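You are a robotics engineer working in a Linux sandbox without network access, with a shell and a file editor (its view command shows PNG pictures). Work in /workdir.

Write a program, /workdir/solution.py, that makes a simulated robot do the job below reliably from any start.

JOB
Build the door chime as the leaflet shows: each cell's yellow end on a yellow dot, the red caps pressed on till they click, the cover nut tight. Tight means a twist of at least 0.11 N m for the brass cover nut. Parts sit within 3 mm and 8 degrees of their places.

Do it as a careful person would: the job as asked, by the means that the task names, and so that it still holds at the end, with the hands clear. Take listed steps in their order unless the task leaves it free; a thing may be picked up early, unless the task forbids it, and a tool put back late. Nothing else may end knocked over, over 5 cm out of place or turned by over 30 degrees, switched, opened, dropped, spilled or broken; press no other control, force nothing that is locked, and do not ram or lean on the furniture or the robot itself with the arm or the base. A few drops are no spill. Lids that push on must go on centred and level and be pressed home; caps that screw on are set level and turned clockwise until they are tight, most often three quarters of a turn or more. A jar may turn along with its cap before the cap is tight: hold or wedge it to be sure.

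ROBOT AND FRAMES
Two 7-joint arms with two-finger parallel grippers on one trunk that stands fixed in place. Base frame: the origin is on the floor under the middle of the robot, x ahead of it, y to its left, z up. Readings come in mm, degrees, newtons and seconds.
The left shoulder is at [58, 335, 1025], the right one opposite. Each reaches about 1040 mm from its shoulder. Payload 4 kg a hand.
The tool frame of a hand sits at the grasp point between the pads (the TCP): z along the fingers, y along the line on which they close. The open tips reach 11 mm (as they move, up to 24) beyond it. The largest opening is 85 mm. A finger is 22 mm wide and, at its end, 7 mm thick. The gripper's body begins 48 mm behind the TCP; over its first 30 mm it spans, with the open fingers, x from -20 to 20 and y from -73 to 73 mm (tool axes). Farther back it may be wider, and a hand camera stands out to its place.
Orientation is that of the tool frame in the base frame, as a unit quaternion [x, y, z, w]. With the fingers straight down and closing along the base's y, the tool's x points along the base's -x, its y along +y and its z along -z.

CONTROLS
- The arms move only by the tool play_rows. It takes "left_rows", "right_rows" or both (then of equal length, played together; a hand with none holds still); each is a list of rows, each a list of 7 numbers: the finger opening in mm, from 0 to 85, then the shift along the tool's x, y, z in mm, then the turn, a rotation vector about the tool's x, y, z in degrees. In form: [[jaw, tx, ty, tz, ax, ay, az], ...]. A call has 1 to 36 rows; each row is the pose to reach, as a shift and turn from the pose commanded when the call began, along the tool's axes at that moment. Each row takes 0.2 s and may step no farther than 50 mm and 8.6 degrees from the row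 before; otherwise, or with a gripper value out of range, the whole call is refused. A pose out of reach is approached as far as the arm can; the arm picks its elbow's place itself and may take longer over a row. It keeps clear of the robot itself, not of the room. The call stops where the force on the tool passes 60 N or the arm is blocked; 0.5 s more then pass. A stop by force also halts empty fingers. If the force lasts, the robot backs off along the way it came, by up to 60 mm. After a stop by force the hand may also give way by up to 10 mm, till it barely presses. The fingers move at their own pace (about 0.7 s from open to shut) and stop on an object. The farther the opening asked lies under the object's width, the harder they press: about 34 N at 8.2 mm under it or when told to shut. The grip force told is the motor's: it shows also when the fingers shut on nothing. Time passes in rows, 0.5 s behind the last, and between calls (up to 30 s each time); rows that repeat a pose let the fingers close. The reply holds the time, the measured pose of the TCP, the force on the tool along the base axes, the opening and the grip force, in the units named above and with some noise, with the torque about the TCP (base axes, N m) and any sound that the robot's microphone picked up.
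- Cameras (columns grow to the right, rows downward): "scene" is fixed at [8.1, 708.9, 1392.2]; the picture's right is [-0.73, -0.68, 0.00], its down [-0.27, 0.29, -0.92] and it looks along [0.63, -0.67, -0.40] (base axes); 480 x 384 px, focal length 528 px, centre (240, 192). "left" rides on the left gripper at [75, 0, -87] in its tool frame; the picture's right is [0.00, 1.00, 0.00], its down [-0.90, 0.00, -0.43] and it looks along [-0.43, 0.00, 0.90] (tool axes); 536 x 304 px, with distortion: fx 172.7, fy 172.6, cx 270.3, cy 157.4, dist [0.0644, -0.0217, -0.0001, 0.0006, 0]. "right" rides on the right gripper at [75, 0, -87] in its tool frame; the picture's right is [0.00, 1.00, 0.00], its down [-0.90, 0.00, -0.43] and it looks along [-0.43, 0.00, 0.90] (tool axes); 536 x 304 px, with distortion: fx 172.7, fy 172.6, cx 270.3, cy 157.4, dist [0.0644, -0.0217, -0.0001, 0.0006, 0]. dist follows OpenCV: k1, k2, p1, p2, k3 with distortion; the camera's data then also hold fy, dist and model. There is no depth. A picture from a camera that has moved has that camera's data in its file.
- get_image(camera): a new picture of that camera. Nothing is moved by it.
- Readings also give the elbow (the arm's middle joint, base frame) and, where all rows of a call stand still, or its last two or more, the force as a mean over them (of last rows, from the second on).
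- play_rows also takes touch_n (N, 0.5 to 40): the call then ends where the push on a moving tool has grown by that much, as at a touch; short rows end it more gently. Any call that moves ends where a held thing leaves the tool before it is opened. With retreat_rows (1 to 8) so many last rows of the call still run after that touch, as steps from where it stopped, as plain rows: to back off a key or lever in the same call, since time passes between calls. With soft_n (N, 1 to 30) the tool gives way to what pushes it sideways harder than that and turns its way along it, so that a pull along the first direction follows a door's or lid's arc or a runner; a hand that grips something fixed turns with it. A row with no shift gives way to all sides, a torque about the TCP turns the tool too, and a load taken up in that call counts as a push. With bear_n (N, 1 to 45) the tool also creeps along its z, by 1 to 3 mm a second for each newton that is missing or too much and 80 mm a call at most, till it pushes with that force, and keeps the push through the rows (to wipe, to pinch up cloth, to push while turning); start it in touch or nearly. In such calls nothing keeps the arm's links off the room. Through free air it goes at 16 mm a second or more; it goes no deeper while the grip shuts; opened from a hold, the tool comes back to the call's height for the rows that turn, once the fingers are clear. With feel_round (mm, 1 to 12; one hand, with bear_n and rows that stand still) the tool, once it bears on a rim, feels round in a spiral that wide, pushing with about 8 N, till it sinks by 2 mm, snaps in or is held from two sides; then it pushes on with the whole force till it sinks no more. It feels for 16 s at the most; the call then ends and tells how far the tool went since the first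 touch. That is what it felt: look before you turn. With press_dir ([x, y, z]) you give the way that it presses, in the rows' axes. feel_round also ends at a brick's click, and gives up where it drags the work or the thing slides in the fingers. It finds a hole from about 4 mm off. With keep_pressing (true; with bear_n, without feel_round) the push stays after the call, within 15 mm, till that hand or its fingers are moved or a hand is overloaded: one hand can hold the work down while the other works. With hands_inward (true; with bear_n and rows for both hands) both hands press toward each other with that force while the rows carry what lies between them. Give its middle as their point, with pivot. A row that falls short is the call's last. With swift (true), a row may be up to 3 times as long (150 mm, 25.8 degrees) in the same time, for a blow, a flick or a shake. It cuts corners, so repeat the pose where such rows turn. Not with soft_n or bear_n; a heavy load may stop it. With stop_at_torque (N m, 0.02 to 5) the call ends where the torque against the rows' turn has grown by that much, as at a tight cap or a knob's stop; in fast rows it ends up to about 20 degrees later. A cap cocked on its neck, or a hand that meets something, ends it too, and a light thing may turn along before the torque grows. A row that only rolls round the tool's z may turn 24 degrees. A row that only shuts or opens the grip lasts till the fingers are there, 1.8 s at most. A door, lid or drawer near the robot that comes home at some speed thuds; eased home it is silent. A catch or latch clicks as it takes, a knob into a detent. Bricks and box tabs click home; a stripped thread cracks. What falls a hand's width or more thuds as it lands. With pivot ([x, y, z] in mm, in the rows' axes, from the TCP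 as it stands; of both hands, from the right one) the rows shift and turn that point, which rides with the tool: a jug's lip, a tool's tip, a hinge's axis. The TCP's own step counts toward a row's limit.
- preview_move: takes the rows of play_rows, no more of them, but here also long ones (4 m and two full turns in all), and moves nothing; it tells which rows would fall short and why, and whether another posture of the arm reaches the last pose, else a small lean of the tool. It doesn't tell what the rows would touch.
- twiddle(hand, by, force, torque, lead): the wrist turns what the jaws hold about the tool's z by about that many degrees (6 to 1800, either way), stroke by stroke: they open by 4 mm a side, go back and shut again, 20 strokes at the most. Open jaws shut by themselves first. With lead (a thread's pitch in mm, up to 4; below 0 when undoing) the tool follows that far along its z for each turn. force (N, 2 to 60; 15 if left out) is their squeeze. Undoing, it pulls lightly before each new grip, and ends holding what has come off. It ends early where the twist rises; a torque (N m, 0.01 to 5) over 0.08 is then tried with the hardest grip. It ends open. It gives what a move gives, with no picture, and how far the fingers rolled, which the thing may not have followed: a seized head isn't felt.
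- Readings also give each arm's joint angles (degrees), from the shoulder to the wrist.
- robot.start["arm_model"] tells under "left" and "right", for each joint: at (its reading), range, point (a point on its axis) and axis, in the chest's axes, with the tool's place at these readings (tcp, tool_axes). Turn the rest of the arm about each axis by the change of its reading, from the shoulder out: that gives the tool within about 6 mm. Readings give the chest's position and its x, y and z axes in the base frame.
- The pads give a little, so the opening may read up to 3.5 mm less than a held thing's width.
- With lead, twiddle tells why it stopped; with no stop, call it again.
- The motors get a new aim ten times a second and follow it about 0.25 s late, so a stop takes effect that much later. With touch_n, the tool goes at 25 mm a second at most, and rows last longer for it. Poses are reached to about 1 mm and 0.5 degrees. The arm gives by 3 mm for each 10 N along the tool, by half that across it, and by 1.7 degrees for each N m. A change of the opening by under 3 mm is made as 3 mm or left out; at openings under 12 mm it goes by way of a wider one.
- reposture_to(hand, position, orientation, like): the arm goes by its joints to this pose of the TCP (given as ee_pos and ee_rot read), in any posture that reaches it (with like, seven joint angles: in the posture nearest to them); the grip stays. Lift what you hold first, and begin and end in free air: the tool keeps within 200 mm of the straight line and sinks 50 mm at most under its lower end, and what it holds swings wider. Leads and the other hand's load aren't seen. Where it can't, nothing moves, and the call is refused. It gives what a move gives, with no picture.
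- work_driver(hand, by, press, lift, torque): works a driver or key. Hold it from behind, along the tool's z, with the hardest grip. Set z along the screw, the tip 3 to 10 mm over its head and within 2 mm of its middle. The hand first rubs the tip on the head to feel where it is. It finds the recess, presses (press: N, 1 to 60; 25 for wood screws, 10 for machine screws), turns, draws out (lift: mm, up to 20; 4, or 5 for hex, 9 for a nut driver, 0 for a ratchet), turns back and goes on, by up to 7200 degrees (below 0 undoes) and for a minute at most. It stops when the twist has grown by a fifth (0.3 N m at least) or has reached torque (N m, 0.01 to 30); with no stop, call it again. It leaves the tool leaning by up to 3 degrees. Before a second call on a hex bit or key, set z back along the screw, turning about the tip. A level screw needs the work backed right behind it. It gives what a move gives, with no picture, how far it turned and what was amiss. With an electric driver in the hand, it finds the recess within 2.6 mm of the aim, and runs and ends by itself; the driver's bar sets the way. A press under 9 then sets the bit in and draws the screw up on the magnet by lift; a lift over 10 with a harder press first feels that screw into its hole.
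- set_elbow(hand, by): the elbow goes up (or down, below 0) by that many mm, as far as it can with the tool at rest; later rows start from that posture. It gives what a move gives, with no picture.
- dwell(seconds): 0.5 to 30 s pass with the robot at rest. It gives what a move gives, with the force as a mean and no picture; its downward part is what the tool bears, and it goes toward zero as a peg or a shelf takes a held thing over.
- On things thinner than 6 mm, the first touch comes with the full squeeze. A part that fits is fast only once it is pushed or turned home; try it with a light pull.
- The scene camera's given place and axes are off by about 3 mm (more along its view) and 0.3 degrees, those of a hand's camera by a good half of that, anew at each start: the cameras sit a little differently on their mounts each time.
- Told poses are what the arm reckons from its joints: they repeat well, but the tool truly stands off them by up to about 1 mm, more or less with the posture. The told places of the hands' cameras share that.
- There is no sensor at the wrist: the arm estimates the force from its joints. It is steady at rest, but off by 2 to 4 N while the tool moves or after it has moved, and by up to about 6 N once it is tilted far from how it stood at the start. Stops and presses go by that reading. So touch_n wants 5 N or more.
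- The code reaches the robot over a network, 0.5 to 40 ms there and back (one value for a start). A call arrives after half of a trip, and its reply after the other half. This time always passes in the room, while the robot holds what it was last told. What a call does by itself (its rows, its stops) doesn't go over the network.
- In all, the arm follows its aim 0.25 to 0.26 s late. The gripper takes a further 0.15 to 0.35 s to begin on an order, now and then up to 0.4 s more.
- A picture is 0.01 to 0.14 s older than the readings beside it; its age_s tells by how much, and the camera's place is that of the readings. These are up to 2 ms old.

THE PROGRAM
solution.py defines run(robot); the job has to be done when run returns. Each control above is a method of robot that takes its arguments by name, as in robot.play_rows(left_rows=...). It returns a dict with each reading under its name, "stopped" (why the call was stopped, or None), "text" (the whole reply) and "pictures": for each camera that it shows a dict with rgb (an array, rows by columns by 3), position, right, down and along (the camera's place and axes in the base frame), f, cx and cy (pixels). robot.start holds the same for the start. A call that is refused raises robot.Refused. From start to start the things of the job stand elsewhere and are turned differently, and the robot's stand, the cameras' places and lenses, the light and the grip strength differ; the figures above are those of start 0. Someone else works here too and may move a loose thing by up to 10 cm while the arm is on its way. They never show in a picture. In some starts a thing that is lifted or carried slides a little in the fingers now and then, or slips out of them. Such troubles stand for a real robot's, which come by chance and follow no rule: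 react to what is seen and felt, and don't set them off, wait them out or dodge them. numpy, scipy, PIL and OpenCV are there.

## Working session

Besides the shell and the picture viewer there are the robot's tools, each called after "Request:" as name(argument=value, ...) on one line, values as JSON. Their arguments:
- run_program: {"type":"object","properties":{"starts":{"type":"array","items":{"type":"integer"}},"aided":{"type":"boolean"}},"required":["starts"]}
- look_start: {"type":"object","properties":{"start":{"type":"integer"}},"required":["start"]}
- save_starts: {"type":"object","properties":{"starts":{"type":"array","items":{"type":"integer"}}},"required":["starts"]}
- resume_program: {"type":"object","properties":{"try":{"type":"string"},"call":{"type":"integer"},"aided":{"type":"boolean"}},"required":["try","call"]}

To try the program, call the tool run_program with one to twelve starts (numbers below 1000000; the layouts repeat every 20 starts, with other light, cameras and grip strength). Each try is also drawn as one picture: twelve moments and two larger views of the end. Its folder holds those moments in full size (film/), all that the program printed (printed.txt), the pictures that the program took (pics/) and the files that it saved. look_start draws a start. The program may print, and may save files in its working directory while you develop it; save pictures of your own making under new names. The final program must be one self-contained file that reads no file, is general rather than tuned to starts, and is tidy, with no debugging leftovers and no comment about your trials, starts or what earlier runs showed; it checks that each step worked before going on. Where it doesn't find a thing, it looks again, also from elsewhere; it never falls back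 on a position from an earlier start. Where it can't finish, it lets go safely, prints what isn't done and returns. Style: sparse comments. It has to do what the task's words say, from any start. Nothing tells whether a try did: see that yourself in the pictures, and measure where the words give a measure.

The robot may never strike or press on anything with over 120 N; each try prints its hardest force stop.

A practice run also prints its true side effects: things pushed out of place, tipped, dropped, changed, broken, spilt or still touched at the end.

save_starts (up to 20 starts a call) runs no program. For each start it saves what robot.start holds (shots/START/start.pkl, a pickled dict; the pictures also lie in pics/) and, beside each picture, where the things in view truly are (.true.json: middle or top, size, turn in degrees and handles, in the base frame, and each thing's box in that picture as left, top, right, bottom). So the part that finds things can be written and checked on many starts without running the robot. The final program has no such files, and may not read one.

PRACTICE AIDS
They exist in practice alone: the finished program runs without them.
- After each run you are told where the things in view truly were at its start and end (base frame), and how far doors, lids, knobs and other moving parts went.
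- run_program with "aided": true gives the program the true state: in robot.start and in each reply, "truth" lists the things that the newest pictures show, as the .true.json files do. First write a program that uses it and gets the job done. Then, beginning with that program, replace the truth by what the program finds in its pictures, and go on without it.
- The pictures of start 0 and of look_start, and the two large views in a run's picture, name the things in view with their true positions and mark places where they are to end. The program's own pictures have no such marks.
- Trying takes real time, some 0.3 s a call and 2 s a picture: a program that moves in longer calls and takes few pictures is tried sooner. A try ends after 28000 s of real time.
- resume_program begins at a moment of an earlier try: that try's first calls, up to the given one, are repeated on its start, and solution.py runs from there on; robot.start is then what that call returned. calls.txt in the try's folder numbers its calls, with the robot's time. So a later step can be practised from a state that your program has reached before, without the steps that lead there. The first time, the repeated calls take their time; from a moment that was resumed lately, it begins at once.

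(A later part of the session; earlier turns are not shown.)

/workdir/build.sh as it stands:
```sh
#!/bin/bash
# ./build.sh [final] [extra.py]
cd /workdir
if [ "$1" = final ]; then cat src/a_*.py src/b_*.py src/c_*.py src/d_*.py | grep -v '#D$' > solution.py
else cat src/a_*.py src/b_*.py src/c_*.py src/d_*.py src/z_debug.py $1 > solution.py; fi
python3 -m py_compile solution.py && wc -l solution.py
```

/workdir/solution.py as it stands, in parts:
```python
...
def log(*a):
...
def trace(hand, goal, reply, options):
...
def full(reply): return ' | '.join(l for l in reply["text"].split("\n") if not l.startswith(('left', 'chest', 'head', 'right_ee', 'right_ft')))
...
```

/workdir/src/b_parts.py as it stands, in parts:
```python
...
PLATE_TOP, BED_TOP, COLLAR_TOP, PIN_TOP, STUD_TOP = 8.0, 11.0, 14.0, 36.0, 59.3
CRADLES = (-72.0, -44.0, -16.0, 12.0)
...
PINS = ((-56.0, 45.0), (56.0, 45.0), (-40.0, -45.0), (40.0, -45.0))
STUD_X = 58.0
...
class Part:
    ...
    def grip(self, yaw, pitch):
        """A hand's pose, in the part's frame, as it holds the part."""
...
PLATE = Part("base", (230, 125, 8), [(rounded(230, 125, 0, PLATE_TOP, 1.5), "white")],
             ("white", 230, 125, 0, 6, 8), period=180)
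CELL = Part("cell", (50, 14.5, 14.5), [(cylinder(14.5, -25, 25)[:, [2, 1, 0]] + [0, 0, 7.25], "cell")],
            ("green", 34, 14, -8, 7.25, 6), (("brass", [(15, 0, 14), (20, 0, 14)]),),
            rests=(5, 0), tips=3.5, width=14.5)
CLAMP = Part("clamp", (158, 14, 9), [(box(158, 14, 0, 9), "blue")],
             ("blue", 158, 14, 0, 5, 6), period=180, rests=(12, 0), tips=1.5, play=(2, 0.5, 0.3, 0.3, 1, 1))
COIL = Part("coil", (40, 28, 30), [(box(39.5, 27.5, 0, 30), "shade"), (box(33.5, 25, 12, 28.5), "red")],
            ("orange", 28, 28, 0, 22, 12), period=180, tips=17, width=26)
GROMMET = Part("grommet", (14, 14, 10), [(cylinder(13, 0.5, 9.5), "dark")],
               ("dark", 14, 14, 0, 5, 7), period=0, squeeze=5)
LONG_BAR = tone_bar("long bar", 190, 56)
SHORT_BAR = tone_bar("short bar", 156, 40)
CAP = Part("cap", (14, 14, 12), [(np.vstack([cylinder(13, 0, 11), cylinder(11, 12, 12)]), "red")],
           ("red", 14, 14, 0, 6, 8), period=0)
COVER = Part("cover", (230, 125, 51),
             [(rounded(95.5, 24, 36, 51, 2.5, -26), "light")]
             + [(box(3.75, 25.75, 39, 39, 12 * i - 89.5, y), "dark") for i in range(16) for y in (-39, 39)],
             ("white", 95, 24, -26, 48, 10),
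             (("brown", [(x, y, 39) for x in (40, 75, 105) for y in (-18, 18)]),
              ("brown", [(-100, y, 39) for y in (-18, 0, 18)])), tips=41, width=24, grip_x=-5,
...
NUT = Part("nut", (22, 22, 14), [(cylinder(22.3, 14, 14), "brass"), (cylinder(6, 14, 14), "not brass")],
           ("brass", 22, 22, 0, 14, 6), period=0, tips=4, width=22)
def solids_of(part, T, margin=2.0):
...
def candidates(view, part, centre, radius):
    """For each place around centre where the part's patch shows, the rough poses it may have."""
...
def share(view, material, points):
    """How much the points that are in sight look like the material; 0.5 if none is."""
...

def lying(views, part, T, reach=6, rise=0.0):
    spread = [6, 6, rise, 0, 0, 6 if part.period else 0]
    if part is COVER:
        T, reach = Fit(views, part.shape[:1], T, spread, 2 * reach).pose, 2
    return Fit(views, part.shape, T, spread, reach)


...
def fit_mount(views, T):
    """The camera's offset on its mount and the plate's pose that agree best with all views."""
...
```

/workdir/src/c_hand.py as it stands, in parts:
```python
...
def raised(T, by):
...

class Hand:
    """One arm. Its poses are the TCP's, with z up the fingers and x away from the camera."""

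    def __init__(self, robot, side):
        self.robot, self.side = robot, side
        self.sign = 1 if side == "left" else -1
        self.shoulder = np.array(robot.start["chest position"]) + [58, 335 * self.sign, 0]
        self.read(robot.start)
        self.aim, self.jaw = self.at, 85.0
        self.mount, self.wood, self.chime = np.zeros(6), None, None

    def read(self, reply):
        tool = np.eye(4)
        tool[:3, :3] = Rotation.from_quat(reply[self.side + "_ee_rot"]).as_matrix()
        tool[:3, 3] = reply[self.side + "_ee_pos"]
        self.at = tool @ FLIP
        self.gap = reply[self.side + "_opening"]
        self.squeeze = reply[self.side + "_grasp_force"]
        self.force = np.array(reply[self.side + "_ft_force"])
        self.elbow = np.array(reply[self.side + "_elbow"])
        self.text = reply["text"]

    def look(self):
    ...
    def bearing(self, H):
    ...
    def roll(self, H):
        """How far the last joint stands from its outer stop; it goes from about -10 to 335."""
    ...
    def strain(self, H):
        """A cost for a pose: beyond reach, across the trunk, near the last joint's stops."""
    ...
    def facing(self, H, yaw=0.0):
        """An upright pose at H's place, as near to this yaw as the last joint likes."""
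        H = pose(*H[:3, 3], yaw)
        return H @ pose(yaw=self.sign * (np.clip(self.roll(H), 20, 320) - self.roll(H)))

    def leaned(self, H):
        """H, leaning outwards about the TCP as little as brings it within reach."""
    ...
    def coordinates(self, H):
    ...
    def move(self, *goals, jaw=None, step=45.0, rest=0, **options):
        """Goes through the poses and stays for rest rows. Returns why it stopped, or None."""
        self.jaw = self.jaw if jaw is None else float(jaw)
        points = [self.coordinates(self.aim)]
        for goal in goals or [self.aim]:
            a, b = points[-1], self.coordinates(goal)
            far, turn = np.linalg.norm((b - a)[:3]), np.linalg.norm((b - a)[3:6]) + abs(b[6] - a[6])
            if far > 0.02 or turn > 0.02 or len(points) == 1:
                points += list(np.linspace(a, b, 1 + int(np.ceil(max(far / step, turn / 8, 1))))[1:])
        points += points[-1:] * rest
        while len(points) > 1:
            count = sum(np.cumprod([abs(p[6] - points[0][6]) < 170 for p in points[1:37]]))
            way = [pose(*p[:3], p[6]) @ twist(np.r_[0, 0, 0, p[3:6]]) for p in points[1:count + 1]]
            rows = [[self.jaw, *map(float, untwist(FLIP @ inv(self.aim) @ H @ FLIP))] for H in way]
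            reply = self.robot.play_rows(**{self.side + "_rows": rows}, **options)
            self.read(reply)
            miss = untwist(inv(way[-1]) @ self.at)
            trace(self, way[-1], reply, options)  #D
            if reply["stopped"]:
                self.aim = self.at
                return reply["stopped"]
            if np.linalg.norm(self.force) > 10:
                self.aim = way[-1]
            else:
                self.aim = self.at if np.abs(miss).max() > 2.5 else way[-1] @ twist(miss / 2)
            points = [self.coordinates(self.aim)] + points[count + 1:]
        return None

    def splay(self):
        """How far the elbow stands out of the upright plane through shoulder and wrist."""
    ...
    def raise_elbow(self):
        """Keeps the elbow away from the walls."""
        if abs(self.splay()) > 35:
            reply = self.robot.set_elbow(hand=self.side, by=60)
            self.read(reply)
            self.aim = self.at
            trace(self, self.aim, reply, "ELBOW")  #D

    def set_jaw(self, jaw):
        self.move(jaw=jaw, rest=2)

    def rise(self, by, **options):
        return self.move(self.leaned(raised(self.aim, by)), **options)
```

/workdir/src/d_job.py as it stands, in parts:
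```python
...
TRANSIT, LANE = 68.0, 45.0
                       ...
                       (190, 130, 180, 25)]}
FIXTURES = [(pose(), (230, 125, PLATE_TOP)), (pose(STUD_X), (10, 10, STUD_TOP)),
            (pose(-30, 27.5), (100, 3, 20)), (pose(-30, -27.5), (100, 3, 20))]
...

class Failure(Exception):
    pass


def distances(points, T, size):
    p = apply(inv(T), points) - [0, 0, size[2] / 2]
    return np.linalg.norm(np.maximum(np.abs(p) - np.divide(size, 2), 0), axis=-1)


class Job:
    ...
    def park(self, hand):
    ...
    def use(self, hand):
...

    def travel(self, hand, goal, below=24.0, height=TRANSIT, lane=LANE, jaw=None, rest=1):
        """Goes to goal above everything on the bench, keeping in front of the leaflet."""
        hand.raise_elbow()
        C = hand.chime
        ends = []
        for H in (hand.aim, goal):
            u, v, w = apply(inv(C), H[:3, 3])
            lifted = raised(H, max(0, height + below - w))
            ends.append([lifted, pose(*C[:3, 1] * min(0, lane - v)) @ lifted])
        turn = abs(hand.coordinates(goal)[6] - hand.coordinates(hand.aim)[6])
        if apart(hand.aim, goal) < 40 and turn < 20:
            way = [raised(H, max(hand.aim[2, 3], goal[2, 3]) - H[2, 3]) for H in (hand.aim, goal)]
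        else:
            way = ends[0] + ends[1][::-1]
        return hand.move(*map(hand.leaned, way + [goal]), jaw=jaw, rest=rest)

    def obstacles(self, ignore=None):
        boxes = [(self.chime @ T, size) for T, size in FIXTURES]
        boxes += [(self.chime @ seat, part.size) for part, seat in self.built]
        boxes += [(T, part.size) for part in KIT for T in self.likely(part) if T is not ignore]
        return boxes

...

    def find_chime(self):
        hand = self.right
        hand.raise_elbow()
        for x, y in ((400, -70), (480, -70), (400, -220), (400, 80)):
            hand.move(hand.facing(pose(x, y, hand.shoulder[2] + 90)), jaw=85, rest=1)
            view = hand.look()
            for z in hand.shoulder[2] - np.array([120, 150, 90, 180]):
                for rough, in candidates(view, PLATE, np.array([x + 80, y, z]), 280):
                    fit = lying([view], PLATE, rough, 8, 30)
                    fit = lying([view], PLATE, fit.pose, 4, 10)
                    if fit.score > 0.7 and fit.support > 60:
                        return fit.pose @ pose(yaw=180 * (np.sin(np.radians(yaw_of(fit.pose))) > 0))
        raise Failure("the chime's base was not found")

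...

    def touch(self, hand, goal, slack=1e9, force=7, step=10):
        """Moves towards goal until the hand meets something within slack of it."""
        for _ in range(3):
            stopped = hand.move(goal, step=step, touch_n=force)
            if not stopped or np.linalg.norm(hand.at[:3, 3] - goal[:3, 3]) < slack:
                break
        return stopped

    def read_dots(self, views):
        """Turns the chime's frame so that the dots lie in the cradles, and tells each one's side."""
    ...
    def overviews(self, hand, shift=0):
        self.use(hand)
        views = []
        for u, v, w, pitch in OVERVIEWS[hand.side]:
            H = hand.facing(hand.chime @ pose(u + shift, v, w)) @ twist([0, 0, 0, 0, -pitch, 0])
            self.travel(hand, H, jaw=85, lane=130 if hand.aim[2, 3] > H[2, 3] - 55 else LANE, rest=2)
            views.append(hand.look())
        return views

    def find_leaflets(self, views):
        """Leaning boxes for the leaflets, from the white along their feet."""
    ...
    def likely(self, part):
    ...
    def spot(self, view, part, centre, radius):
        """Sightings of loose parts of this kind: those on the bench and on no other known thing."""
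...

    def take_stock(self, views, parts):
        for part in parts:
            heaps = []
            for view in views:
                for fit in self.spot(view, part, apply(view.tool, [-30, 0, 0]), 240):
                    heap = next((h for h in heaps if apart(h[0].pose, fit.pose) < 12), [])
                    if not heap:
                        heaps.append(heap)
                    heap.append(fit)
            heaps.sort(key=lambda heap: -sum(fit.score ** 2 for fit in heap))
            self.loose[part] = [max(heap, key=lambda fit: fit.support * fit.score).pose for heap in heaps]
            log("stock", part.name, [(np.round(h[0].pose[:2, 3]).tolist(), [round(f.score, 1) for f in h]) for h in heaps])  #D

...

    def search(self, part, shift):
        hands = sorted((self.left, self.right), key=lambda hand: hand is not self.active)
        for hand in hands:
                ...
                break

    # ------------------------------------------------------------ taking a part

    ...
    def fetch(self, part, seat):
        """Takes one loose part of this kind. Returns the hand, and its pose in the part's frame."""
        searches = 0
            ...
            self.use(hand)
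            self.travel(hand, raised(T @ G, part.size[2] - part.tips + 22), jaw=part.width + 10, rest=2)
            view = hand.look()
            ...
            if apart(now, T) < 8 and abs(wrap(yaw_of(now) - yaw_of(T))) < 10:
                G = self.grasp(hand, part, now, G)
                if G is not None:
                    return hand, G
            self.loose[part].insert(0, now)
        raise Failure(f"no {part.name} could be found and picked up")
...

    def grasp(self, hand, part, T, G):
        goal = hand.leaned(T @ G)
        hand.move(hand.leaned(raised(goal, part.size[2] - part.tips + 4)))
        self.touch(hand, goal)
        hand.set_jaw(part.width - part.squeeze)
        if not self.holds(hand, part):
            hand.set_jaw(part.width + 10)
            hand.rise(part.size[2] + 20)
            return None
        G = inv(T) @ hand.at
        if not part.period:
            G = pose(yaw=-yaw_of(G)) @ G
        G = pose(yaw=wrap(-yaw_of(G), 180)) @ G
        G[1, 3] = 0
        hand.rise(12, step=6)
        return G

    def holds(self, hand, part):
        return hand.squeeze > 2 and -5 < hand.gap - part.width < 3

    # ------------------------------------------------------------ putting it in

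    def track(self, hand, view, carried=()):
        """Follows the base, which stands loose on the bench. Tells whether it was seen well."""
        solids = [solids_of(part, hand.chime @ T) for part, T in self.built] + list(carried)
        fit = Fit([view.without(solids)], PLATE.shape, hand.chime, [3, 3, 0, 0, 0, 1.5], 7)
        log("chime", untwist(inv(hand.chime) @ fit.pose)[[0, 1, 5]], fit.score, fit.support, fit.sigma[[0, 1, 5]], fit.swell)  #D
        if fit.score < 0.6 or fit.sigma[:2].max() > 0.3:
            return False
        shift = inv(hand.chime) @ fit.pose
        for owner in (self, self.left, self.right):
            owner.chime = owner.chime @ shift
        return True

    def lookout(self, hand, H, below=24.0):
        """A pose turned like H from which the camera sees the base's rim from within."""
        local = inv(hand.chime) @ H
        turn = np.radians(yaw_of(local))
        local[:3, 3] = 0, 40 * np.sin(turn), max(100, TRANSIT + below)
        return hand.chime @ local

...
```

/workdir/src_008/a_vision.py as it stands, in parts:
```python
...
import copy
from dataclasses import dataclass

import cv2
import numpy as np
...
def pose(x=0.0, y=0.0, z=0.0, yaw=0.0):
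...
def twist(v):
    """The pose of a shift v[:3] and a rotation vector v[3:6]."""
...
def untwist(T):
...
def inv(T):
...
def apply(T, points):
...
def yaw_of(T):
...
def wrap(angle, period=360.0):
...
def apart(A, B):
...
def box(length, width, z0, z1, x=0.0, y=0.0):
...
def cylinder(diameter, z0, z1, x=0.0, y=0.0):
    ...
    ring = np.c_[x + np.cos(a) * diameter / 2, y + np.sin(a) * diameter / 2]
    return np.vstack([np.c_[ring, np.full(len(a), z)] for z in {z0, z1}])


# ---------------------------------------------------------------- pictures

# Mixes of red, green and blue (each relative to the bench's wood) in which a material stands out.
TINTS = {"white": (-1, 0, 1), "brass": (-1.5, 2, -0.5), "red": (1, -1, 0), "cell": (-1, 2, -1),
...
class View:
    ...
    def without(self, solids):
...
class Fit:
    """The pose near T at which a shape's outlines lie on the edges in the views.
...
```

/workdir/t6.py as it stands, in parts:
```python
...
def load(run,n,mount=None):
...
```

```bash
cd /workdir && cp -r src src_010 && grep -h -o "heard[^|]*" runs/*/log.txt | sort | uniq -c; python3 - <<'EOF'
import re
p='/workdir/src/a_vision.py'; s=open(p).read()
s=s.replace('''    return np.vstack([np.c_[ring, np.full(len(a), z)] for z in {z0, z1}])
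''','''    return np.vstack([np.c_[ring, np.full(len(a), z)] for z in {z0, z1}])


def rod(diameter, x0, x1, z):
    return cylinder(diameter, x0, x1)[:, ::-1] + [0, 0, z]
''')
open(p,'w').write(s)

p='/workdir/src/b_parts.py'; s=open(p).read()
a=s.index('CELL = Part('); b=s.index('CLAMP = Part(')
s=s[:a]+'''CELL = Part("cell", (50, 14.2, 14.2), [(rod(13.1, -24.3, 24.3, 7.1), "cell")],
            ("green", 34, 14, -8, 7, 6), (("brass", [(15, 0, 14), (20, 0, 14)]),),
            rests=(5.4, 0), tips=3.5, width=14.2)
'''+s[b:]
a=s.index('COIL = Part('); b=s.index('GROMMET = Part(')
s=s[:a]+'''COIL = Part("coil", (62, 28, 30),
            [(box(33, 25.5, 29, 29), "red")] + [(rod(4, 21 * end, 31 * end, 19.5), "white") for end in (-1, 1)],
            ("orange", 28, 28, 0, 22, 12), period=180, tips=17, width=26)
'''+s[b:]
s=s.replace('''def lying(views''','''def shows(view, part, T):
    """Whether the part's colours show where they would if it were at T."""
    material, length, width, x, *_ = part.patch
    top = np.vstack([box(k * length, width / 2, part.size[2], part.size[2], x) for k in (0.4, 0.5, 0.6)])
    return all(share(view, material, apply(T, points)) > 0.4 for material, points in ((material, top), *part.marks))


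def lying(views''')
open(p,'w').write(s)

p='/workdir/src/c_hand.py'; s=open(p).read()
s=s.replace('''class Hand:
''','''class Slipped(Exception):
    pass


class Hand:
''')
s=s.replace('''        self.read(robot.start)
        self.aim, self.jaw = self.at, 85.0
        self.mount, self.wood, self.chime = np.zeros(6), None, None
''','''        self.clicks = 0
        self.read(robot.start)
        self.aim, self.jaw = self.at, 85.0
        self.mount, self.wood, self.chime = np.zeros(6), None, None
        self.load = self.grip = self.origin = None
''')
s=s.replace('''        self.text = reply["text"]
''','''        self.clicks += any(line.startswith("heard") and ("snap" in line or "click" in line)
                           for line in reply["text"].splitlines())

    def holds(self, part):
        return self.squeeze > 2 and -5.5 < self.gap - part.width < 3
''')
s=s.replace('np.clip(self.roll(H), 20, 320)','np.clip(self.roll(H), 30, 320)')
s=s.replace('''            if reply["stopped"]:
                self.aim = self.at
                return reply["stopped"]
''','''            if self.load and not self.holds(self.load):
                self.aim, self.load = self.at, None
                raise Slipped
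            if reply["stopped"]:
                self.aim = self.at
                return reply["stopped"]
''')
s=s.replace('if abs(self.splay()) > 35:','if self.splay() > 45:')
s=s.replace('''    def set_jaw(self, jaw):
        self.move(jaw=jaw, rest=2)
''','''    def set_jaw(self, jaw):
        self.load = None
        self.move(jaw=jaw, rest=2)
''')
s+='''
    def twiddle(self, by, torque):
        """Turns a nut clockwise. Tells whether the twist rose to the torque."""
        reply = self.robot.twiddle(hand=self.side, by=by, force=15, torque=torque, lead=1.0)
        self.read(reply)
        self.aim, self.jaw = self.at, self.gap
        trace(self, self.aim, reply, "TWIDDLE")  #D
        return "rose to the torque" in (reply["stopped"] or "")
'''
open(p,'w').write(s)

p='/workdir/src/d_job.py'; s=open(p).read()
a=s.index('FIXTURES = '); b=s.index('class Failure')
s=s[:a]+'''FIXTURES = ([(pose(), (230, 125, PLATE_TOP)), (pose(STUD_X), (10, 10, STUD_TOP))]
            + [(pose(-30, y), (100, 3, 20)) for y in (-27.5, 27.5)]
            + [(pose(x, y), (8, 8, PIN_TOP)) for x, y in (*PINS, (-102.5, 0), (42.5, 0))])
KIT = {COVER: 1, LONG_BAR: 1, SHORT_BAR: 1, CLAMP: 1, COIL: 1, CELL: 4, CAP: 4, GROMMET: 4, NUT: 1}
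# Heights over its seat: where a part first meets the chime, where it counts as in, where it is sent;
# and the push that it may get.
SEATING = {CELL: (9, 6, -6, 25), CLAMP: (9.5, 2.5, -3, 10), COIL: (8, 2.5, -3, 12), GROMMET: (22, 2.5, -2, 14),
           LONG_BAR: (12, 4, 2, 10), SHORT_BAR: (12, 4, 2, 10), CAP: (8, 4, -3, 14), COVER: (17, 2.5, -3, 12),
           NUT: (12.3, 9, 0, 8)}
NUDGES = ((0, 0), (0, 0), (-1, 0), (1, 0), (0, 1), (0, -1))
COVER_SEAT, NUT_SEAT = pose(z=PLATE_TOP), pose(STUD_X, 0, 47)
TIGHT = 0.17


'''+s[b:]
a=s.index('    def travel('); b=s.index('    def obstacles(')
s=s[:a]+'''    def travel(self, hand, goal, height=TRANSIT, lane=LANE, jaw=None, rest=2):
        """Goes to goal above everything on the bench, keeping in front of the leaflet."""
        hand.raise_elbow()
        C = hand.chime
        turn = abs(hand.coordinates(goal)[6] - hand.coordinates(hand.aim)[6])
        height += max(24, hand.grip[2, 3]) if hand.load else 24
        if hand.load:
            lane = min(lane, 75 - hand.load.size[0 if turn > 25 else 1] / 2)
        for extra in (0, 40):
            ends = []
            for H in (hand.aim, goal):
                u, v, w = apply(inv(C), H[:3, 3])
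                lifted = raised(H, max(0, height + extra - w))
                ends.append([lifted, pose(*C[:3, 1] * min(0, lane - v)) @ lifted])
            way = ends[0] + ends[1][::-1]
            if apart(hand.aim, goal) < 40 and turn < 20 and not extra:
                way = [raised(H, max(hand.aim[2, 3], goal[2, 3]) - H[2, 3]) for H in (hand.aim, goal)]
            if not hand.move(*map(hand.leaned, way + [goal]), jaw=jaw, rest=rest):
                return
        raise Failure("the hand's way is blocked")

'''+s[b:]
a=s.index('    def find_chime('); b=s.index('    def touch(')
s=s[:a]+'''    def find_chime(self, hand):
        hand.raise_elbow()
        for x, y in ((400, -70), (480, -70), (400, -220), (400, 80)):
            hand.move(hand.facing(pose(x, y, hand.shoulder[2] + 90)), jaw=85, rest=2)
            view = hand.look()
            for z in hand.shoulder[2] - np.array([120, 150, 90, 180]):
                for rough, in candidates(view, PLATE, np.array([x + 80, y, z]), 280):
                    fit = lying([view], PLATE, rough, 8, 30)
                    fit = lying([view], PLATE, fit.pose, 4, 10)
                    if fit.score > 0.7 and fit.support > 60:
                        return aligned(fit.pose, pose(yaw=-90) if self.chime is None else self.chime)
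        raise Failure("the chime's base was not found")

    def calibrate(self, hand):
        """Feels the base's height, then fits camera mount and base to views from four sides."""
        self.use(hand)
        for again in range(3):
            hand.chime = self.find_chime(hand) if again or self.chime is None else self.chime
            bed = hand.facing(hand.chime @ pose(-30, 0, BED_TOP + 24))
            self.travel(hand, raised(bed, 20), jaw=0)
            self.touch(hand, raised(bed, -20), slack=35)
            C = raised(hand.chime, hand.at[2, 3] - bed[2, 3])
            views = []
            for k in range(4):
                H = hand.facing(C @ pose(-30 * hand.sign, 0, 100)) @ pose(yaw=hand.sign * 90 * k)
                hand.move(*([] if k else [raised(hand.aim, 60)]), hand.leaned(H), jaw=85, rest=2)
                views.append(hand.look())
            mount, C = fit_mount(views, C)
            log("mount", hand.side, mount, untwist(C), [lying([v], PLATE, C, 2).score for v in views])  #D
            if abs(mount[:3]).max() < 6 and all(Fit([v], PLATE.shape, C, np.zeros(6), 2).score > 0.6 for v in views):
                hand.mount, hand.chime = mount, C
                return views
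        raise Failure("the chime's base could not be measured")

'''+s[b:]
s=s.replace('''            self.travel(hand, H, jaw=85, lane=130 if hand.aim[2, 3] > H[2, 3] - 55 else LANE, rest=2)''','''            self.travel(hand, H, jaw=85, lane=130 if hand.aim[2, 3] > H[2, 3] - 55 else LANE)''')
s=s.replace('''def distances(''','''def aligned(T, other):
    """T, or T turned half round, whichever is more like the other pose."""
    return T @ pose(yaw=180 * (T[:3, 0] @ other[:3, 0] < 0))


def distances(''')
a=s.index('    def take_stock('); b=s.index('    # ------------------------------------------------------------ taking a part')
s=s[:a]+'''    def survey(self, views, part):
        """Where the views show parts of this kind, the surest first."""
        heaps = []
        for view in views:
            for fit in self.spot(view, part, apply(view.tool, [-30, 0, 0]), 240):
                heap = next((h for h in heaps if apart(h[0].pose, fit.pose) < 12), [])
                if not heap:
                    heaps.append(heap)
                heap.append(fit)
        heaps.sort(key=lambda heap: -sum(fit.score ** 2 for fit in heap))
        log("stock", part.name, [(np.round(h[0].pose[:2, 3]).tolist(), [round(f.score, 1) for f in h]) for h in heaps])  #D
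        return [max(heap, key=lambda fit: fit.support * fit.score).pose for heap in heaps]

    def prepare(self):
        self.park(self.left)
        self.sides = self.read_dots(self.calibrate(self.right))
        views = self.overviews(self.right)
        self.calibrate(self.left)
        views += self.overviews(self.left)
        self.find_leaflets(views)
        for part in KIT:
            self.loose[part] = self.survey(views, part)

    def search(self, part, shift):
        for hand in sorted((self.left, self.right), key=lambda hand: hand is not self.active):
            self.loose[part] = self.survey(self.overviews(hand, shift), part)
            if self.loose[part]:
                break

    def look_for_lost(self, hand, part):
        u, v, _ = apply(inv(hand.chime), hand.at[:3, 3])
        self.travel(hand, hand.facing(hand.chime @ pose(u, min(v, LANE), 130)), jaw=85)
        TAG[0] = "lost " + part.name  #D
        found = [T for T in self.survey([hand.look()], part) if all(apart(T, P) > 10 for P in self.loose[part])]
        self.loose[part] = found[:1] + self.loose[part]

'''+s[b:]
s=s.replace('''"""Takes one loose part of this kind. Returns the hand, and its pose in the part's frame."""''','''"""Takes one loose part of this kind, and returns the hand that holds it."""''')
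s=s.replace('''jaw=part.width + 10, rest=2)''','''jaw=part.width + 10)''')
s=s.replace('''                G = self.grasp(hand, part, now, G)
                if G is not None:
                    return hand, G
''','''                if self.grasp(hand, part, now, G):
                    return hand
''')
a=s.index('    def grasp(')
s=s[:a]+'''    def grasp(self, hand, part, T, G):
        goal = hand.leaned(T @ G)
        hand.move(hand.leaned(raised(goal, part.size[2] - part.tips + 4)))
        self.touch(hand, goal)
        if hand.at[2, 3] - goal[2, 3] < 3:
            hand.set_jaw(part.width - part.squeeze)
        if not hand.holds(part):
            hand.set_jaw(part.width + 10)
            hand.rise(part.size[2] + 20)
            return False
        # The pads centre the part and square it to themselves.
        G = inv(T) @ hand.at
        turn = pose(yaw=yaw_of(G) - (wrap(yaw_of(G), 180) if part.period else 0))
        x, _, z, _, pitch, _ = untwist(inv(turn) @ G)
        hand.load, hand.origin = part, hand.at
        hand.grip = (turn if part.period else pose()) @ twist([x, 0, z, 0, pitch, 0])
        hand.rise(12, step=6)
        return True

    def put_back(self, hand):
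        part = hand.load
        log("PUT BACK", part.name)  #D
        self.travel(hand, raised(hand.origin, 20))
        self.touch(hand, hand.origin, step=3)
        T = hand.origin @ inv(hand.grip)
        self.loose[part].insert(0, pose(*T[:3, 3], yaw_of(T)))
        hand.set_jaw(part.width + 10)
        hand.rise(part.size[2] + 20)

    # ------------------------------------------------------------ putting it in

    def track(self, hand, view, least=0.0):
        """Follows the base, which stands loose. Returns how far it has moved, None if it is not seen."""
        carried = [solids_of(hand.load, hand.at @ inv(hand.grip))] if hand.load else []

        def measure(C):
            if not self.needed[COVER]:
                return lying([view.without(carried)], COVER, C @ COVER_SEAT, 5, 1)
            solids = [solids_of(part, C @ T) for part, T in self.built]
            return Fit([view.without(solids + carried)], PLATE.shape, C, [3, 3, 0, 0, 0, 1.5], 7)

        fit = measure(hand.chime)
        log("chime", untwist(inv(hand.chime) @ fit.pose)[[0, 1, 5]], fit.score, fit.support, fit.sigma[[0, 1, 5]], fit.swell)  #D
        if fit.score < 0.6:
            rough = candidates(view.without(carried), PLATE, hand.chime[:3, 3], 130)
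            fit = max([fit] + [measure(measure(aligned(T, hand.chime)).pose) for T, in rough], key=lambda f: f.score)
        if fit.score < 0.6 or fit.sigma[:2].max() > 0.4:
            return None
        x, y, _, _, _, yaw = untwist(inv(hand.chime) @ fit.pose)
        moved = np.hypot(x, y) + abs(yaw)
        if moved > least:
            for owner in (self, self.left, self.right):
                owner.chime = owner.chime @ pose(x, y, 0, yaw)
        return moved

    def watch(self, hand, H):
        """Looks at the base from over its middle, with the hand turned like H."""
        local = inv(hand.chime) @ H
        local[:3, 3] = 0, 40 * np.sin(np.radians(yaw_of(local))), 100
        if hand.load is COVER:
            local = pose(0, -150, TRANSIT + 2) @ hand.grip
        for height in (0, 0, 30, 60, 0):
            self.travel(hand, raised(hand.chime @ local, height))
            TAG[0] = "offer " + (hand.load.name if hand.load else "")  #D
            view = hand.look()
            moved = self.track(hand, view, 2.0 if hand.load is COVER else 0.0)
            if moved is not None and moved < 10:
                return view
        raise Failure("the chime's base went out of sight")

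    def check_grip(self, hand, view):
        """Measures how the part sits in the fingers. Tells whether that is still known well."""
        part, T = hand.load, hand.at @ inv(hand.grip)
        fit = Fit([view], part.shape, T, part.play, 4)
        shift = untwist(inv(T) @ fit.pose)
        log("held", shift, fit.score, fit.support, fit.sigma, shows(view, part, fit.pose))  #D
        if fit.score < 0.35 or not shows(view, part, fit.pose) or abs(shift).max() > (5 if part.play[2] else 2):
            return False
        hand.grip = inv(fit.pose) @ hand.at
        return True

    def approach(self, hand, goal, entry):
        """Comes down in short steps, each of which corrects the last one's error."""
        over = raised(goal, entry + 9)
        hand.move(raised(over, max(0, hand.aim[2, 3] - over[2, 3])), over)
        for height in (6, 3.5, 1.5):
            hand.move(raised(goal, entry + height), step=3, rest=1)

    def turned(self, hand, seat):
        """Of the ways round in which the held part fits its seat, the easiest for the hand."""
        yaws = {360: (0,), 180: (0, 180), 0: (90, 75, 105, 60, 120, -90)}[hand.load.period]

        def effort(S):
            H = hand.chime @ S @ hand.grip
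            return hand.strain(H) + bool(hand.load.period) * abs(wrap(yaw_of(H) - yaw_of(hand.aim))) / 10

        return min((seat @ pose(yaw=yaw) for yaw in yaws), key=effort)

    def insert(self, hand, seat):
        """Brings the held part into its seat, and tells whether it went in."""
        entry, inside, depth, push = SEATING[hand.load]
        seat = self.turned(hand, seat)
        for nudge in NUDGES:
            if not self.check_grip(hand, self.watch(hand, hand.chime @ seat @ hand.grip)):
                break
            goal = hand.chime @ pose(*nudge) @ seat @ hand.grip
            self.approach(hand, goal, entry)
            hand.move(raised(goal, depth), step=2, touch_n=push)
            height = hand.at[2, 3] - goal[2, 3]
            log("DOWN" if height < inside else "STALL", hand.load.name, nudge, hand.chime[:3, :3].T @ (hand.at[:3, 3] - goal[:3, 3]))  #D
            if height < inside:
                return True
            TAG[0] = "stall"; hand.look()  #D
            hand.rise(entry + 5 - height, step=3)
        return False

    def install(self, part, seat):
        for _ in range(6):
            try:
                hand = self.fetch(part, seat)
                if not self.insert(hand, seat):
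                    self.put_back(hand)
                    continue
                hand.set_jaw(part.width + 4)
                hand.move(raised(hand.aim, 8), raised(hand.aim, max(SEATING[part][0], part.size[2] - part.tips) + 12),
                          step=8, rest=1)
                TAG[0] = "placed " + part.name  #D
                if shows(hand.look(), part, hand.chime @ seat @ pose(z=6 if part is NUT else 0)):
                    self.needed[part] -= 1
                    self.built.append((part, seat))
                    return hand
                log("NOT PLACED")  #D
            except Slipped:
                log("SLIPPED", part.name)  #D
                pass
            self.look_for_lost(self.active, part)
        raise Failure(f"the {part.name} did not go into its place")

    def press(self, hand, top, force):
        """Pushes on a point of the chime with shut fingers. Returns how far over it they come to rest."""
        goal = pose(*apply(hand.chime, top) + [0, 0, 24], yaw_of(hand.aim))
        self.travel(hand, raised(goal, 14), jaw=0, rest=4)
        hand.move(raised(goal, -4 - force / 2.4), step=2.5, touch_n=min(force, 40))
        if force > 40:
            hand.move(raised(hand.aim, -force / 2.4), step=2, rest=2)
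        height = hand.at[2, 3] - goal[2, 3]
        log("PRESSED", force, height, hand.force, hand.clicks)  #D
        hand.move(raised(goal, 14), step=8)
        return height

    # ------------------------------------------------------------ the steps

    def fit_cell(self, x, side):
        hand = self.install(CELL, pose(x, 0, BED_TOP, 90 * side))
        if not any(self.press(hand, (x, 0, BED_TOP + CELL.size[2]), force) < 1.5 for force in (20, 38)):
            raise Failure("a cell does not go home")

    def fit_cap(self, x, y):
        clicks = self.left.clicks + self.right.clicks
        hand = self.install(CAP, pose(x, y, 28))
        for force in (38, 50, 50):
            height = self.press(hand, (x, y, 40), force)
            if self.left.clicks + self.right.clicks > clicks:
                return
            self.watch(hand, hand.aim)
        if height > 0.3:
            raise Failure("a cap does not click")

    def fit_cover(self):
        self.watch(self.active, self.active.aim)
        self.install(COVER, COVER_SEAT)

    def fit_nut(self):
        hand = self.install(NUT, NUT_SEAT)
        yaw = hand.bearing(hand.aim) + hand.sign * (150 + 50 * hand.sign)
        height = 6.0
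        for _ in range(8):
            self.travel(hand, pose(*apply(hand.chime @ NUT_SEAT, [0, 0, 55]), yaw), jaw=32)
            TAG[0] = "nut"  #D
            self.track(hand, hand.look())
            goal = pose(*apply(hand.chime @ NUT_SEAT, [0, 0, NUT.tips + 24]), yaw)
            self.approach(hand, raised(goal, height), 10)
            self.touch(hand, raised(goal, height), step=3)
            tight = hand.twiddle(720, TIGHT)
            height = float(np.clip(hand.at[2, 3] - goal[2, 3], 1, 6))
            hand.move(raised(hand.aim, 24), jaw=32, step=8)
            if tight:
                height = self.press(hand, apply(NUT_SEAT, [0, 0, NUT.size[2]]), 6)
                if height < 2:
                    return
        raise Failure("the nut is not tight")

    def steps(self):
        for x, side in zip(CRADLES, self.sides):
            yield "cells", partial(self.fit_cell, x, side)
        yield "clamp", partial(self.install, CLAMP, pose(-30, 0, 26))
        yield "coil", partial(self.install, COIL, pose(90, 0, PLATE_TOP, 90))
        for x, y in PINS:
            yield "grommets", partial(self.install, GROMMET, pose(x, y, COLLAR_TOP))
        yield "long bar", partial(self.install, LONG_BAR, pose(0, 45, 24))
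        yield "short bar", partial(self.install, SHORT_BAR, pose(0, -45, 24))
        for x, y in PINS:
            yield "caps", partial(self.fit_cap, x, y)
        yield "cover", self.fit_cover
        yield "nut", self.fit_nut

    def finish(self):
        hand = self.active
        if hand.load:
            self.put_back(hand)
        if hand.chime is not None:
            self.park(hand)


def run(robot):
    job = Job(robot)
    todo = [("all steps", job.prepare)]
    try:
        job.prepare()
        todo = list(job.steps())
        while todo:
            log("STEP", todo[0][0])  #D
            todo[0][1]()
            del todo[0]
        print("The chime is built.")
    except (Failure, robot.Refused) as trouble:
        print(f"Stopped: {trouble}. Not done: {', '.join(dict.fromkeys(name for name, _ in todo))}.")
    try:
        job.finish()
    except (Failure, Slipped, robot.Refused) as trouble:
        print(f"The hand could not be put aside: {trouble!r}")
'''
open(p,'w').write(s)
p='/workdir/src/a_vision.py'; s=open(p).read()
s=s.replace("from dataclasses import dataclass\n","from dataclasses import dataclass\nfrom functools import partial\n")
open(p,'w').write(s)
EOF
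./build.sh; grep -n "lookout\|take_stock\|\.text\|below" src/*.py; python3 -m pyflakes solution.py 2>/dev/null | head
```

```text
      3 heard: snap
1152 solution.py
```

```bash
cd /workdir && python3 - <<'EOF'
p='/workdir/src/d_job.py'; s=open(p).read()
s=s.replace('''        self.calibrate(self.left)
''','''        self.calibrate(self.left)
        if apart(self.left.chime, self.chime) > 6:
            self.chime = self.right.chime = raised(self.left.chime, self.chime[2, 3] - self.left.chime[2, 3])
''')
s=s.replace('''        self.watch(self.active, self.active.aim)
''','''        hand = min((self.right, self.left), key=lambda hand: sum(map(hand.strain, self.likely(COVER))))
        self.use(hand)
        self.watch(hand, hand.facing(hand.chime))
''')
s=s.replace('''            if height < inside:
                return True
''','''            if height < inside:
                hand.move(hand.at)
                return True
''')
s=s.replace('''        hand = self.active
        if hand.load:''','''        hand = self.active or self.right
        if hand.load:''')
open(p,'w').write(s)
EOF
./build.sh
```

```text
1157 solution.py
```

Request:
run_program(starts=[7,9,11,17])

```text
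start 7: the program ran to its end; ended at 193 s after 116 calls; force stops 0; side effects: none; picture: runs/011_start7/film.png
truly, at the start (base frame, mm): rubber grommet middle [680.0, 399.0, 910.0], turned 91.0 degrees; green chime cell middle [576.0, 318.0, 917.0], turned -90.0 degrees; rubber grommet middle [609.0, 371.0, 910.0], turned 14.0 degrees; green chime cell middle [576.0, 273.0, 917.0], turned -90.0 degrees; rubber grommet middle [428.0, 1.0, 910.0], turned 174.0 degrees; green chime cell middle [576.0, 228.0, 917.0], turned -90.0 degrees; rubber grommet middle [527.0, 368.0, 910.0], turned -160.0 degrees; green chime cell middle [576.0, 183.0, 917.0], turned -90.0 degrees; long tone bar middle [543.0, -215.0, 919.0], turned -96.0 degrees; short tone bar middle [492.0, -210.0, 919.0], turned -96.0 degrees; blue cell clamp middle [444.0, -205.0, 921.0], turned -96.0 degrees; striker coil middle [600.0, -275.0, 920.0], turned -5.0 degrees; brown chime cover middle [733.0, -225.0, 930.0], turned -90.0 degrees; red push cap middle [507.0, 245.0, 911.0], turned 133.0 degrees; red push cap middle [437.0, 285.0, 911.0], turned 131.0 degrees; red push cap middle [620.0, 429.0, 911.0], turned 155.0 degrees
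truly, at the end (base frame, mm): rubber grommet middle [680.0, 399.0, 910.0], turned 91.0 degrees; green chime cell middle [576.0, 320.0, 917.0], turned -90.0 degrees; rubber grommet middle [609.0, 371.0, 910.0], turned 14.0 degrees; green chime cell middle [524.0, 32.0, 925.0], turned -90.0 degrees; rubber grommet middle [428.0, 1.0, 910.0], turned 174.0 degrees; green chime cell middle [524.0, 60.0, 923.0], turned 90.0 degrees; rubber grommet middle [527.0, 368.0, 910.0], turned -160.0 degrees; green chime cell middle [524.0, 88.0, 923.0], turned -90.0 degrees; long tone bar middle [543.0, -215.0, 919.0], turned -96.0 degrees; short tone bar middle [492.0, -210.0, 919.0], turned -96.0 degrees; blue cell clamp middle [444.0, -205.0, 921.0], turned -96.0 degrees; striker coil middle [600.0, -275.0, 920.0], turned -5.0 degrees; brown chime cover middle [733.0, -225.0, 930.0], turned -90.0 degrees; red push cap middle [507.0, 245.0, 911.0], turned 133.0 degrees; red push cap middle [437.0, 285.0, 911.0], turned 131.0 degrees; red push cap middle [620.0, 429.0, 911.0], turned 155.0 degrees
Stopped: a cell does not go home. Not done: cells, clamp, coil, grommets, long bar, short bar, caps, cover, nut.

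start 9: the program ran to its end; ended at 804 s after 604 calls; force stops 0; side effects: none; picture: runs/011_start9/film.png
truly, at the start (base frame, mm): rubber grommet middle [413.0, 91.0, 910.0], turned 77.0 degrees; green chime cell middle [471.0, 156.0, 917.0], turned -86.0 degrees; rubber grommet middle [379.0, 84.0, 910.0], turned -112.0 degrees; green chime cell middle [475.0, 111.0, 917.0], turned -86.0 degrees; rubber grommet middle [333.0, -93.0, 910.0], turned 102.0 degrees; green chime cell middle [478.0, 66.0, 917.0], turned -86.0 degrees; rubber grommet middle [415.0, 29.0, 910.0], turned 12.0 degrees; green chime cell middle [481.0, 22.0, 917.0], turned -86.0 degrees; long tone bar middle [443.0, -389.0, 919.0], turned -92.0 degrees; short tone bar middle [392.0, -387.0, 919.0], turned -92.0 degrees; blue cell clamp middle [344.0, -386.0, 921.0], turned -92.0 degrees; striker coil middle [506.0, -311.0, 920.0], turned 74.0 degrees; brown chime cover middle [637.0, -378.0, 930.0], turned -91.0 degrees; red push cap middle [398.0, 240.0, 911.0], turned 3.0 degrees; red push cap middle [310.0, 13.0, 911.0], turned 106.0 degrees; red push cap middle [368.0, 177.0, 911.0], turned -160.0 degrees
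truly, at the end (base frame, mm): green chime cell middle [395.0, -106.0, 923.0], turned 74.0 degrees; green chime cell middle [380.0, -159.0, 923.0], turned 74.0 degrees; green chime cell middle [404.0, -78.0, 923.0], turned -106.0 degrees; green chime cell middle [388.0, -132.0, 923.0], turned -107.0 degrees; long tone bar middle [426.0, -160.0, 931.0], turned -106.0 degrees; short tone bar middle [340.0, -134.0, 931.0], turned -106.0 degrees; blue cell clamp middle [392.0, -118.0, 935.0], turned -106.0 degrees; striker coil middle [358.0, -234.0, 928.0], turned 74.0 degrees; brown chime cover middle [637.0, -375.0, 930.0], turned -91.0 degrees; red push cap middle [329.0, -173.0, 939.0], turned 3.0 degrees; red push cap middle [351.0, -96.0, 939.0], turned -161.0 degrees; red push cap middle [411.0, -214.0, 939.0], turned -44.0 degrees; brass cover nut middle [506.0, -407.0, 912.0], turned 144.0 degrees; brass latch bolt middle [368.0, 290.0, 919.0], turned -90.0 degrees; steel thumb nut middle [368.0, 349.0, 912.0], turned -90.0 degrees; bar rest middle [393.0, -387.0, 911.0], turned -92.0 degrees
Stopped: the chime's base went out of sight. Not done: cover, nut.

start 11: the program ran to its end; ended at 429 s after 295 calls; force stops 0; side effects: none; picture: runs/011_start11/film.png
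truly, at the start (base frame, mm): rubber grommet middle [451.0, 228.0, 910.0], turned 153.0 degrees; green chime cell middle [521.0, 253.0, 917.0], turned -89.0 degrees; rubber grommet middle [467.0, 68.0, 910.0], turned -175.0 degrees; green chime cell middle [522.0, 208.0, 917.0], turned -89.0 degrees; rubber grommet middle [432.0, 148.0, 910.0], turned -123.0 degrees; green chime cell middle [523.0, 163.0, 917.0], turned -89.0 degrees; rubber grommet middle [396.0, 115.0, 910.0], turned -51.0 degrees; green chime cell middle [524.0, 118.0, 917.0], turned -89.0 degrees; long tone bar middle [487.0, -347.0, 919.0], turned -95.0 degrees; short tone bar middle [437.0, -342.0, 919.0], turned -95.0 degrees; blue cell clamp middle [389.0, -338.0, 921.0], turned -95.0 degrees; striker coil middle [570.0, -272.0, 920.0], turned -123.0 degrees; brown chime cover middle [684.0, -337.0, 930.0], turned -89.0 degrees; red push cap middle [423.0, 64.0, 911.0], turned 159.0 degrees; red push cap middle [372.0, 271.0, 911.0], turned -27.0 degrees; red push cap middle [357.0, 22.0, 911.0], turned -86.0 degrees
truly, at the end (base frame, mm): rubber grommet middle [427.0, -41.0, 924.0], turned 155.0 degrees; green chime cell middle [473.0, -10.0, 923.0], turned -91.0 degrees; rubber grommet middle [516.0, -138.0, 924.0], turned -175.0 degrees; green chime cell middle [473.0, -38.0, 923.0], turned 89.0 degrees; rubber grommet middle [426.0, -121.0, 924.0], turned -119.0 degrees; green chime cell middle [473.0, -66.0, 923.0], turned -90.0 degrees; green chime cell middle [472.0, -94.0, 923.0], turned 89.0 degrees; long tone bar middle [487.0, -347.0, 919.0], turned -95.0 degrees; short tone bar middle [437.0, -342.0, 919.0], turned -95.0 degrees; blue cell clamp middle [472.0, -51.0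, 935.0], turned -91.0 degrees; striker coil middle [471.0, -171.0, 928.0], turned -90.0 degrees; brown chime cover middle [684.0, -337.0, 930.0], turned -89.0 degrees; red push cap middle [423.0, 64.0, 911.0], turned 159.0 degrees; red push cap middle [372.0, 271.0, 911.0], turned -27.0 degrees; red push cap middle [357.0, 22.0, 911.0], turned -86.0 degrees; red push cap middle [393.0, -227.0, 911.0], turned -116.0 degrees
Stopped: no long bar could be found and picked up. Not done: long bar, short bar, caps, cover, nut.

start 17: the program ran to its end; ended at 131 s after 71 calls; force stops 0; side effects: none; picture: runs/011_start17/film.png
truly, at the start (base frame, mm): rubber grommet middle [615.0, 393.0, 910.0], turned -141.0 degrees; green chime cell middle [496.0, 299.0, 917.0], turned -72.0 degrees; rubber grommet middle [423.0, 188.0, 910.0], turned 92.0 degrees; green chime cell middle [510.0, 256.0, 917.0], turned -72.0 degrees; rubber grommet middle [556.0, 350.0, 910.0], turned -165.0 degrees; green chime cell middle [524.0, 214.0, 917.0], turned -72.0 degrees; rubber grommet middle [436.0, 125.0, 910.0], turned -105.0 degrees; green chime cell middle [539.0, 171.0, 917.0], turned -72.0 degrees; long tone bar middle [553.0, -235.0, 919.0], turned -90.0 degrees; short tone bar middle [502.0, -235.0, 919.0], turned -90.0 degrees; blue cell clamp middle [454.0, -235.0, 921.0], turned -90.0 degrees; striker coil middle [614.0, -171.0, 920.0], turned -81.0 degrees; brown chime cover middle [735.0, -228.0, 930.0], turned -89.0 degrees; red push cap middle [454.0, 378.0, 911.0], turned 80.0 degrees; red push cap middle [428.0, 305.0, 911.0], turned 146.0 degrees; red push cap middle [519.0, 382.0, 911.0], turned -67.0 degrees
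truly, at the end (base frame, mm): rubber grommet middle [615.0, 393.0, 910.0], turned -141.0 degrees; green chime cell middle [496.0, 300.0, 917.0], turned -72.0 degrees; rubber grommet middle [423.0, 188.0, 910.0], turned 92.0 degrees; green chime cell middle [524.0, 87.0, 926.0], turned -90.0 degrees; rubber grommet middle [556.0, 350.0, 910.0], turned -165.0 degrees; green chime cell middle [524.0, 214.0, 917.0], turned -72.0 degrees; rubber grommet middle [436.0, 125.0, 910.0], turned -105.0 degrees; green chime cell middle [538.0, 172.0, 917.0], turned -72.0 degrees; long tone bar middle [553.0, -235.0, 919.0], turned -90.0 degrees; short tone bar middle [502.0, -235.0, 919.0], turned -90.0 degrees; blue cell clamp middle [454.0, -235.0, 921.0], turned -90.0 degrees; striker coil middle [614.0, -171.0, 920.0], turned -81.0 degrees; brown chime cover middle [735.0, -228.0, 930.0], turned -89.0 degrees; red push cap middle [454.0, 378.0, 911.0], turned 80.0 degrees; red push cap middle [428.0, 305.0, 911.0], turned 146.0 degrees; red push cap middle [519.0, 382.0, 911.0], turned -67.0 degrees
Stopped: a cell does not go home. Not done: cells, clamp, coil, grommets, long bar, short bar, caps, cover, nut.
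```

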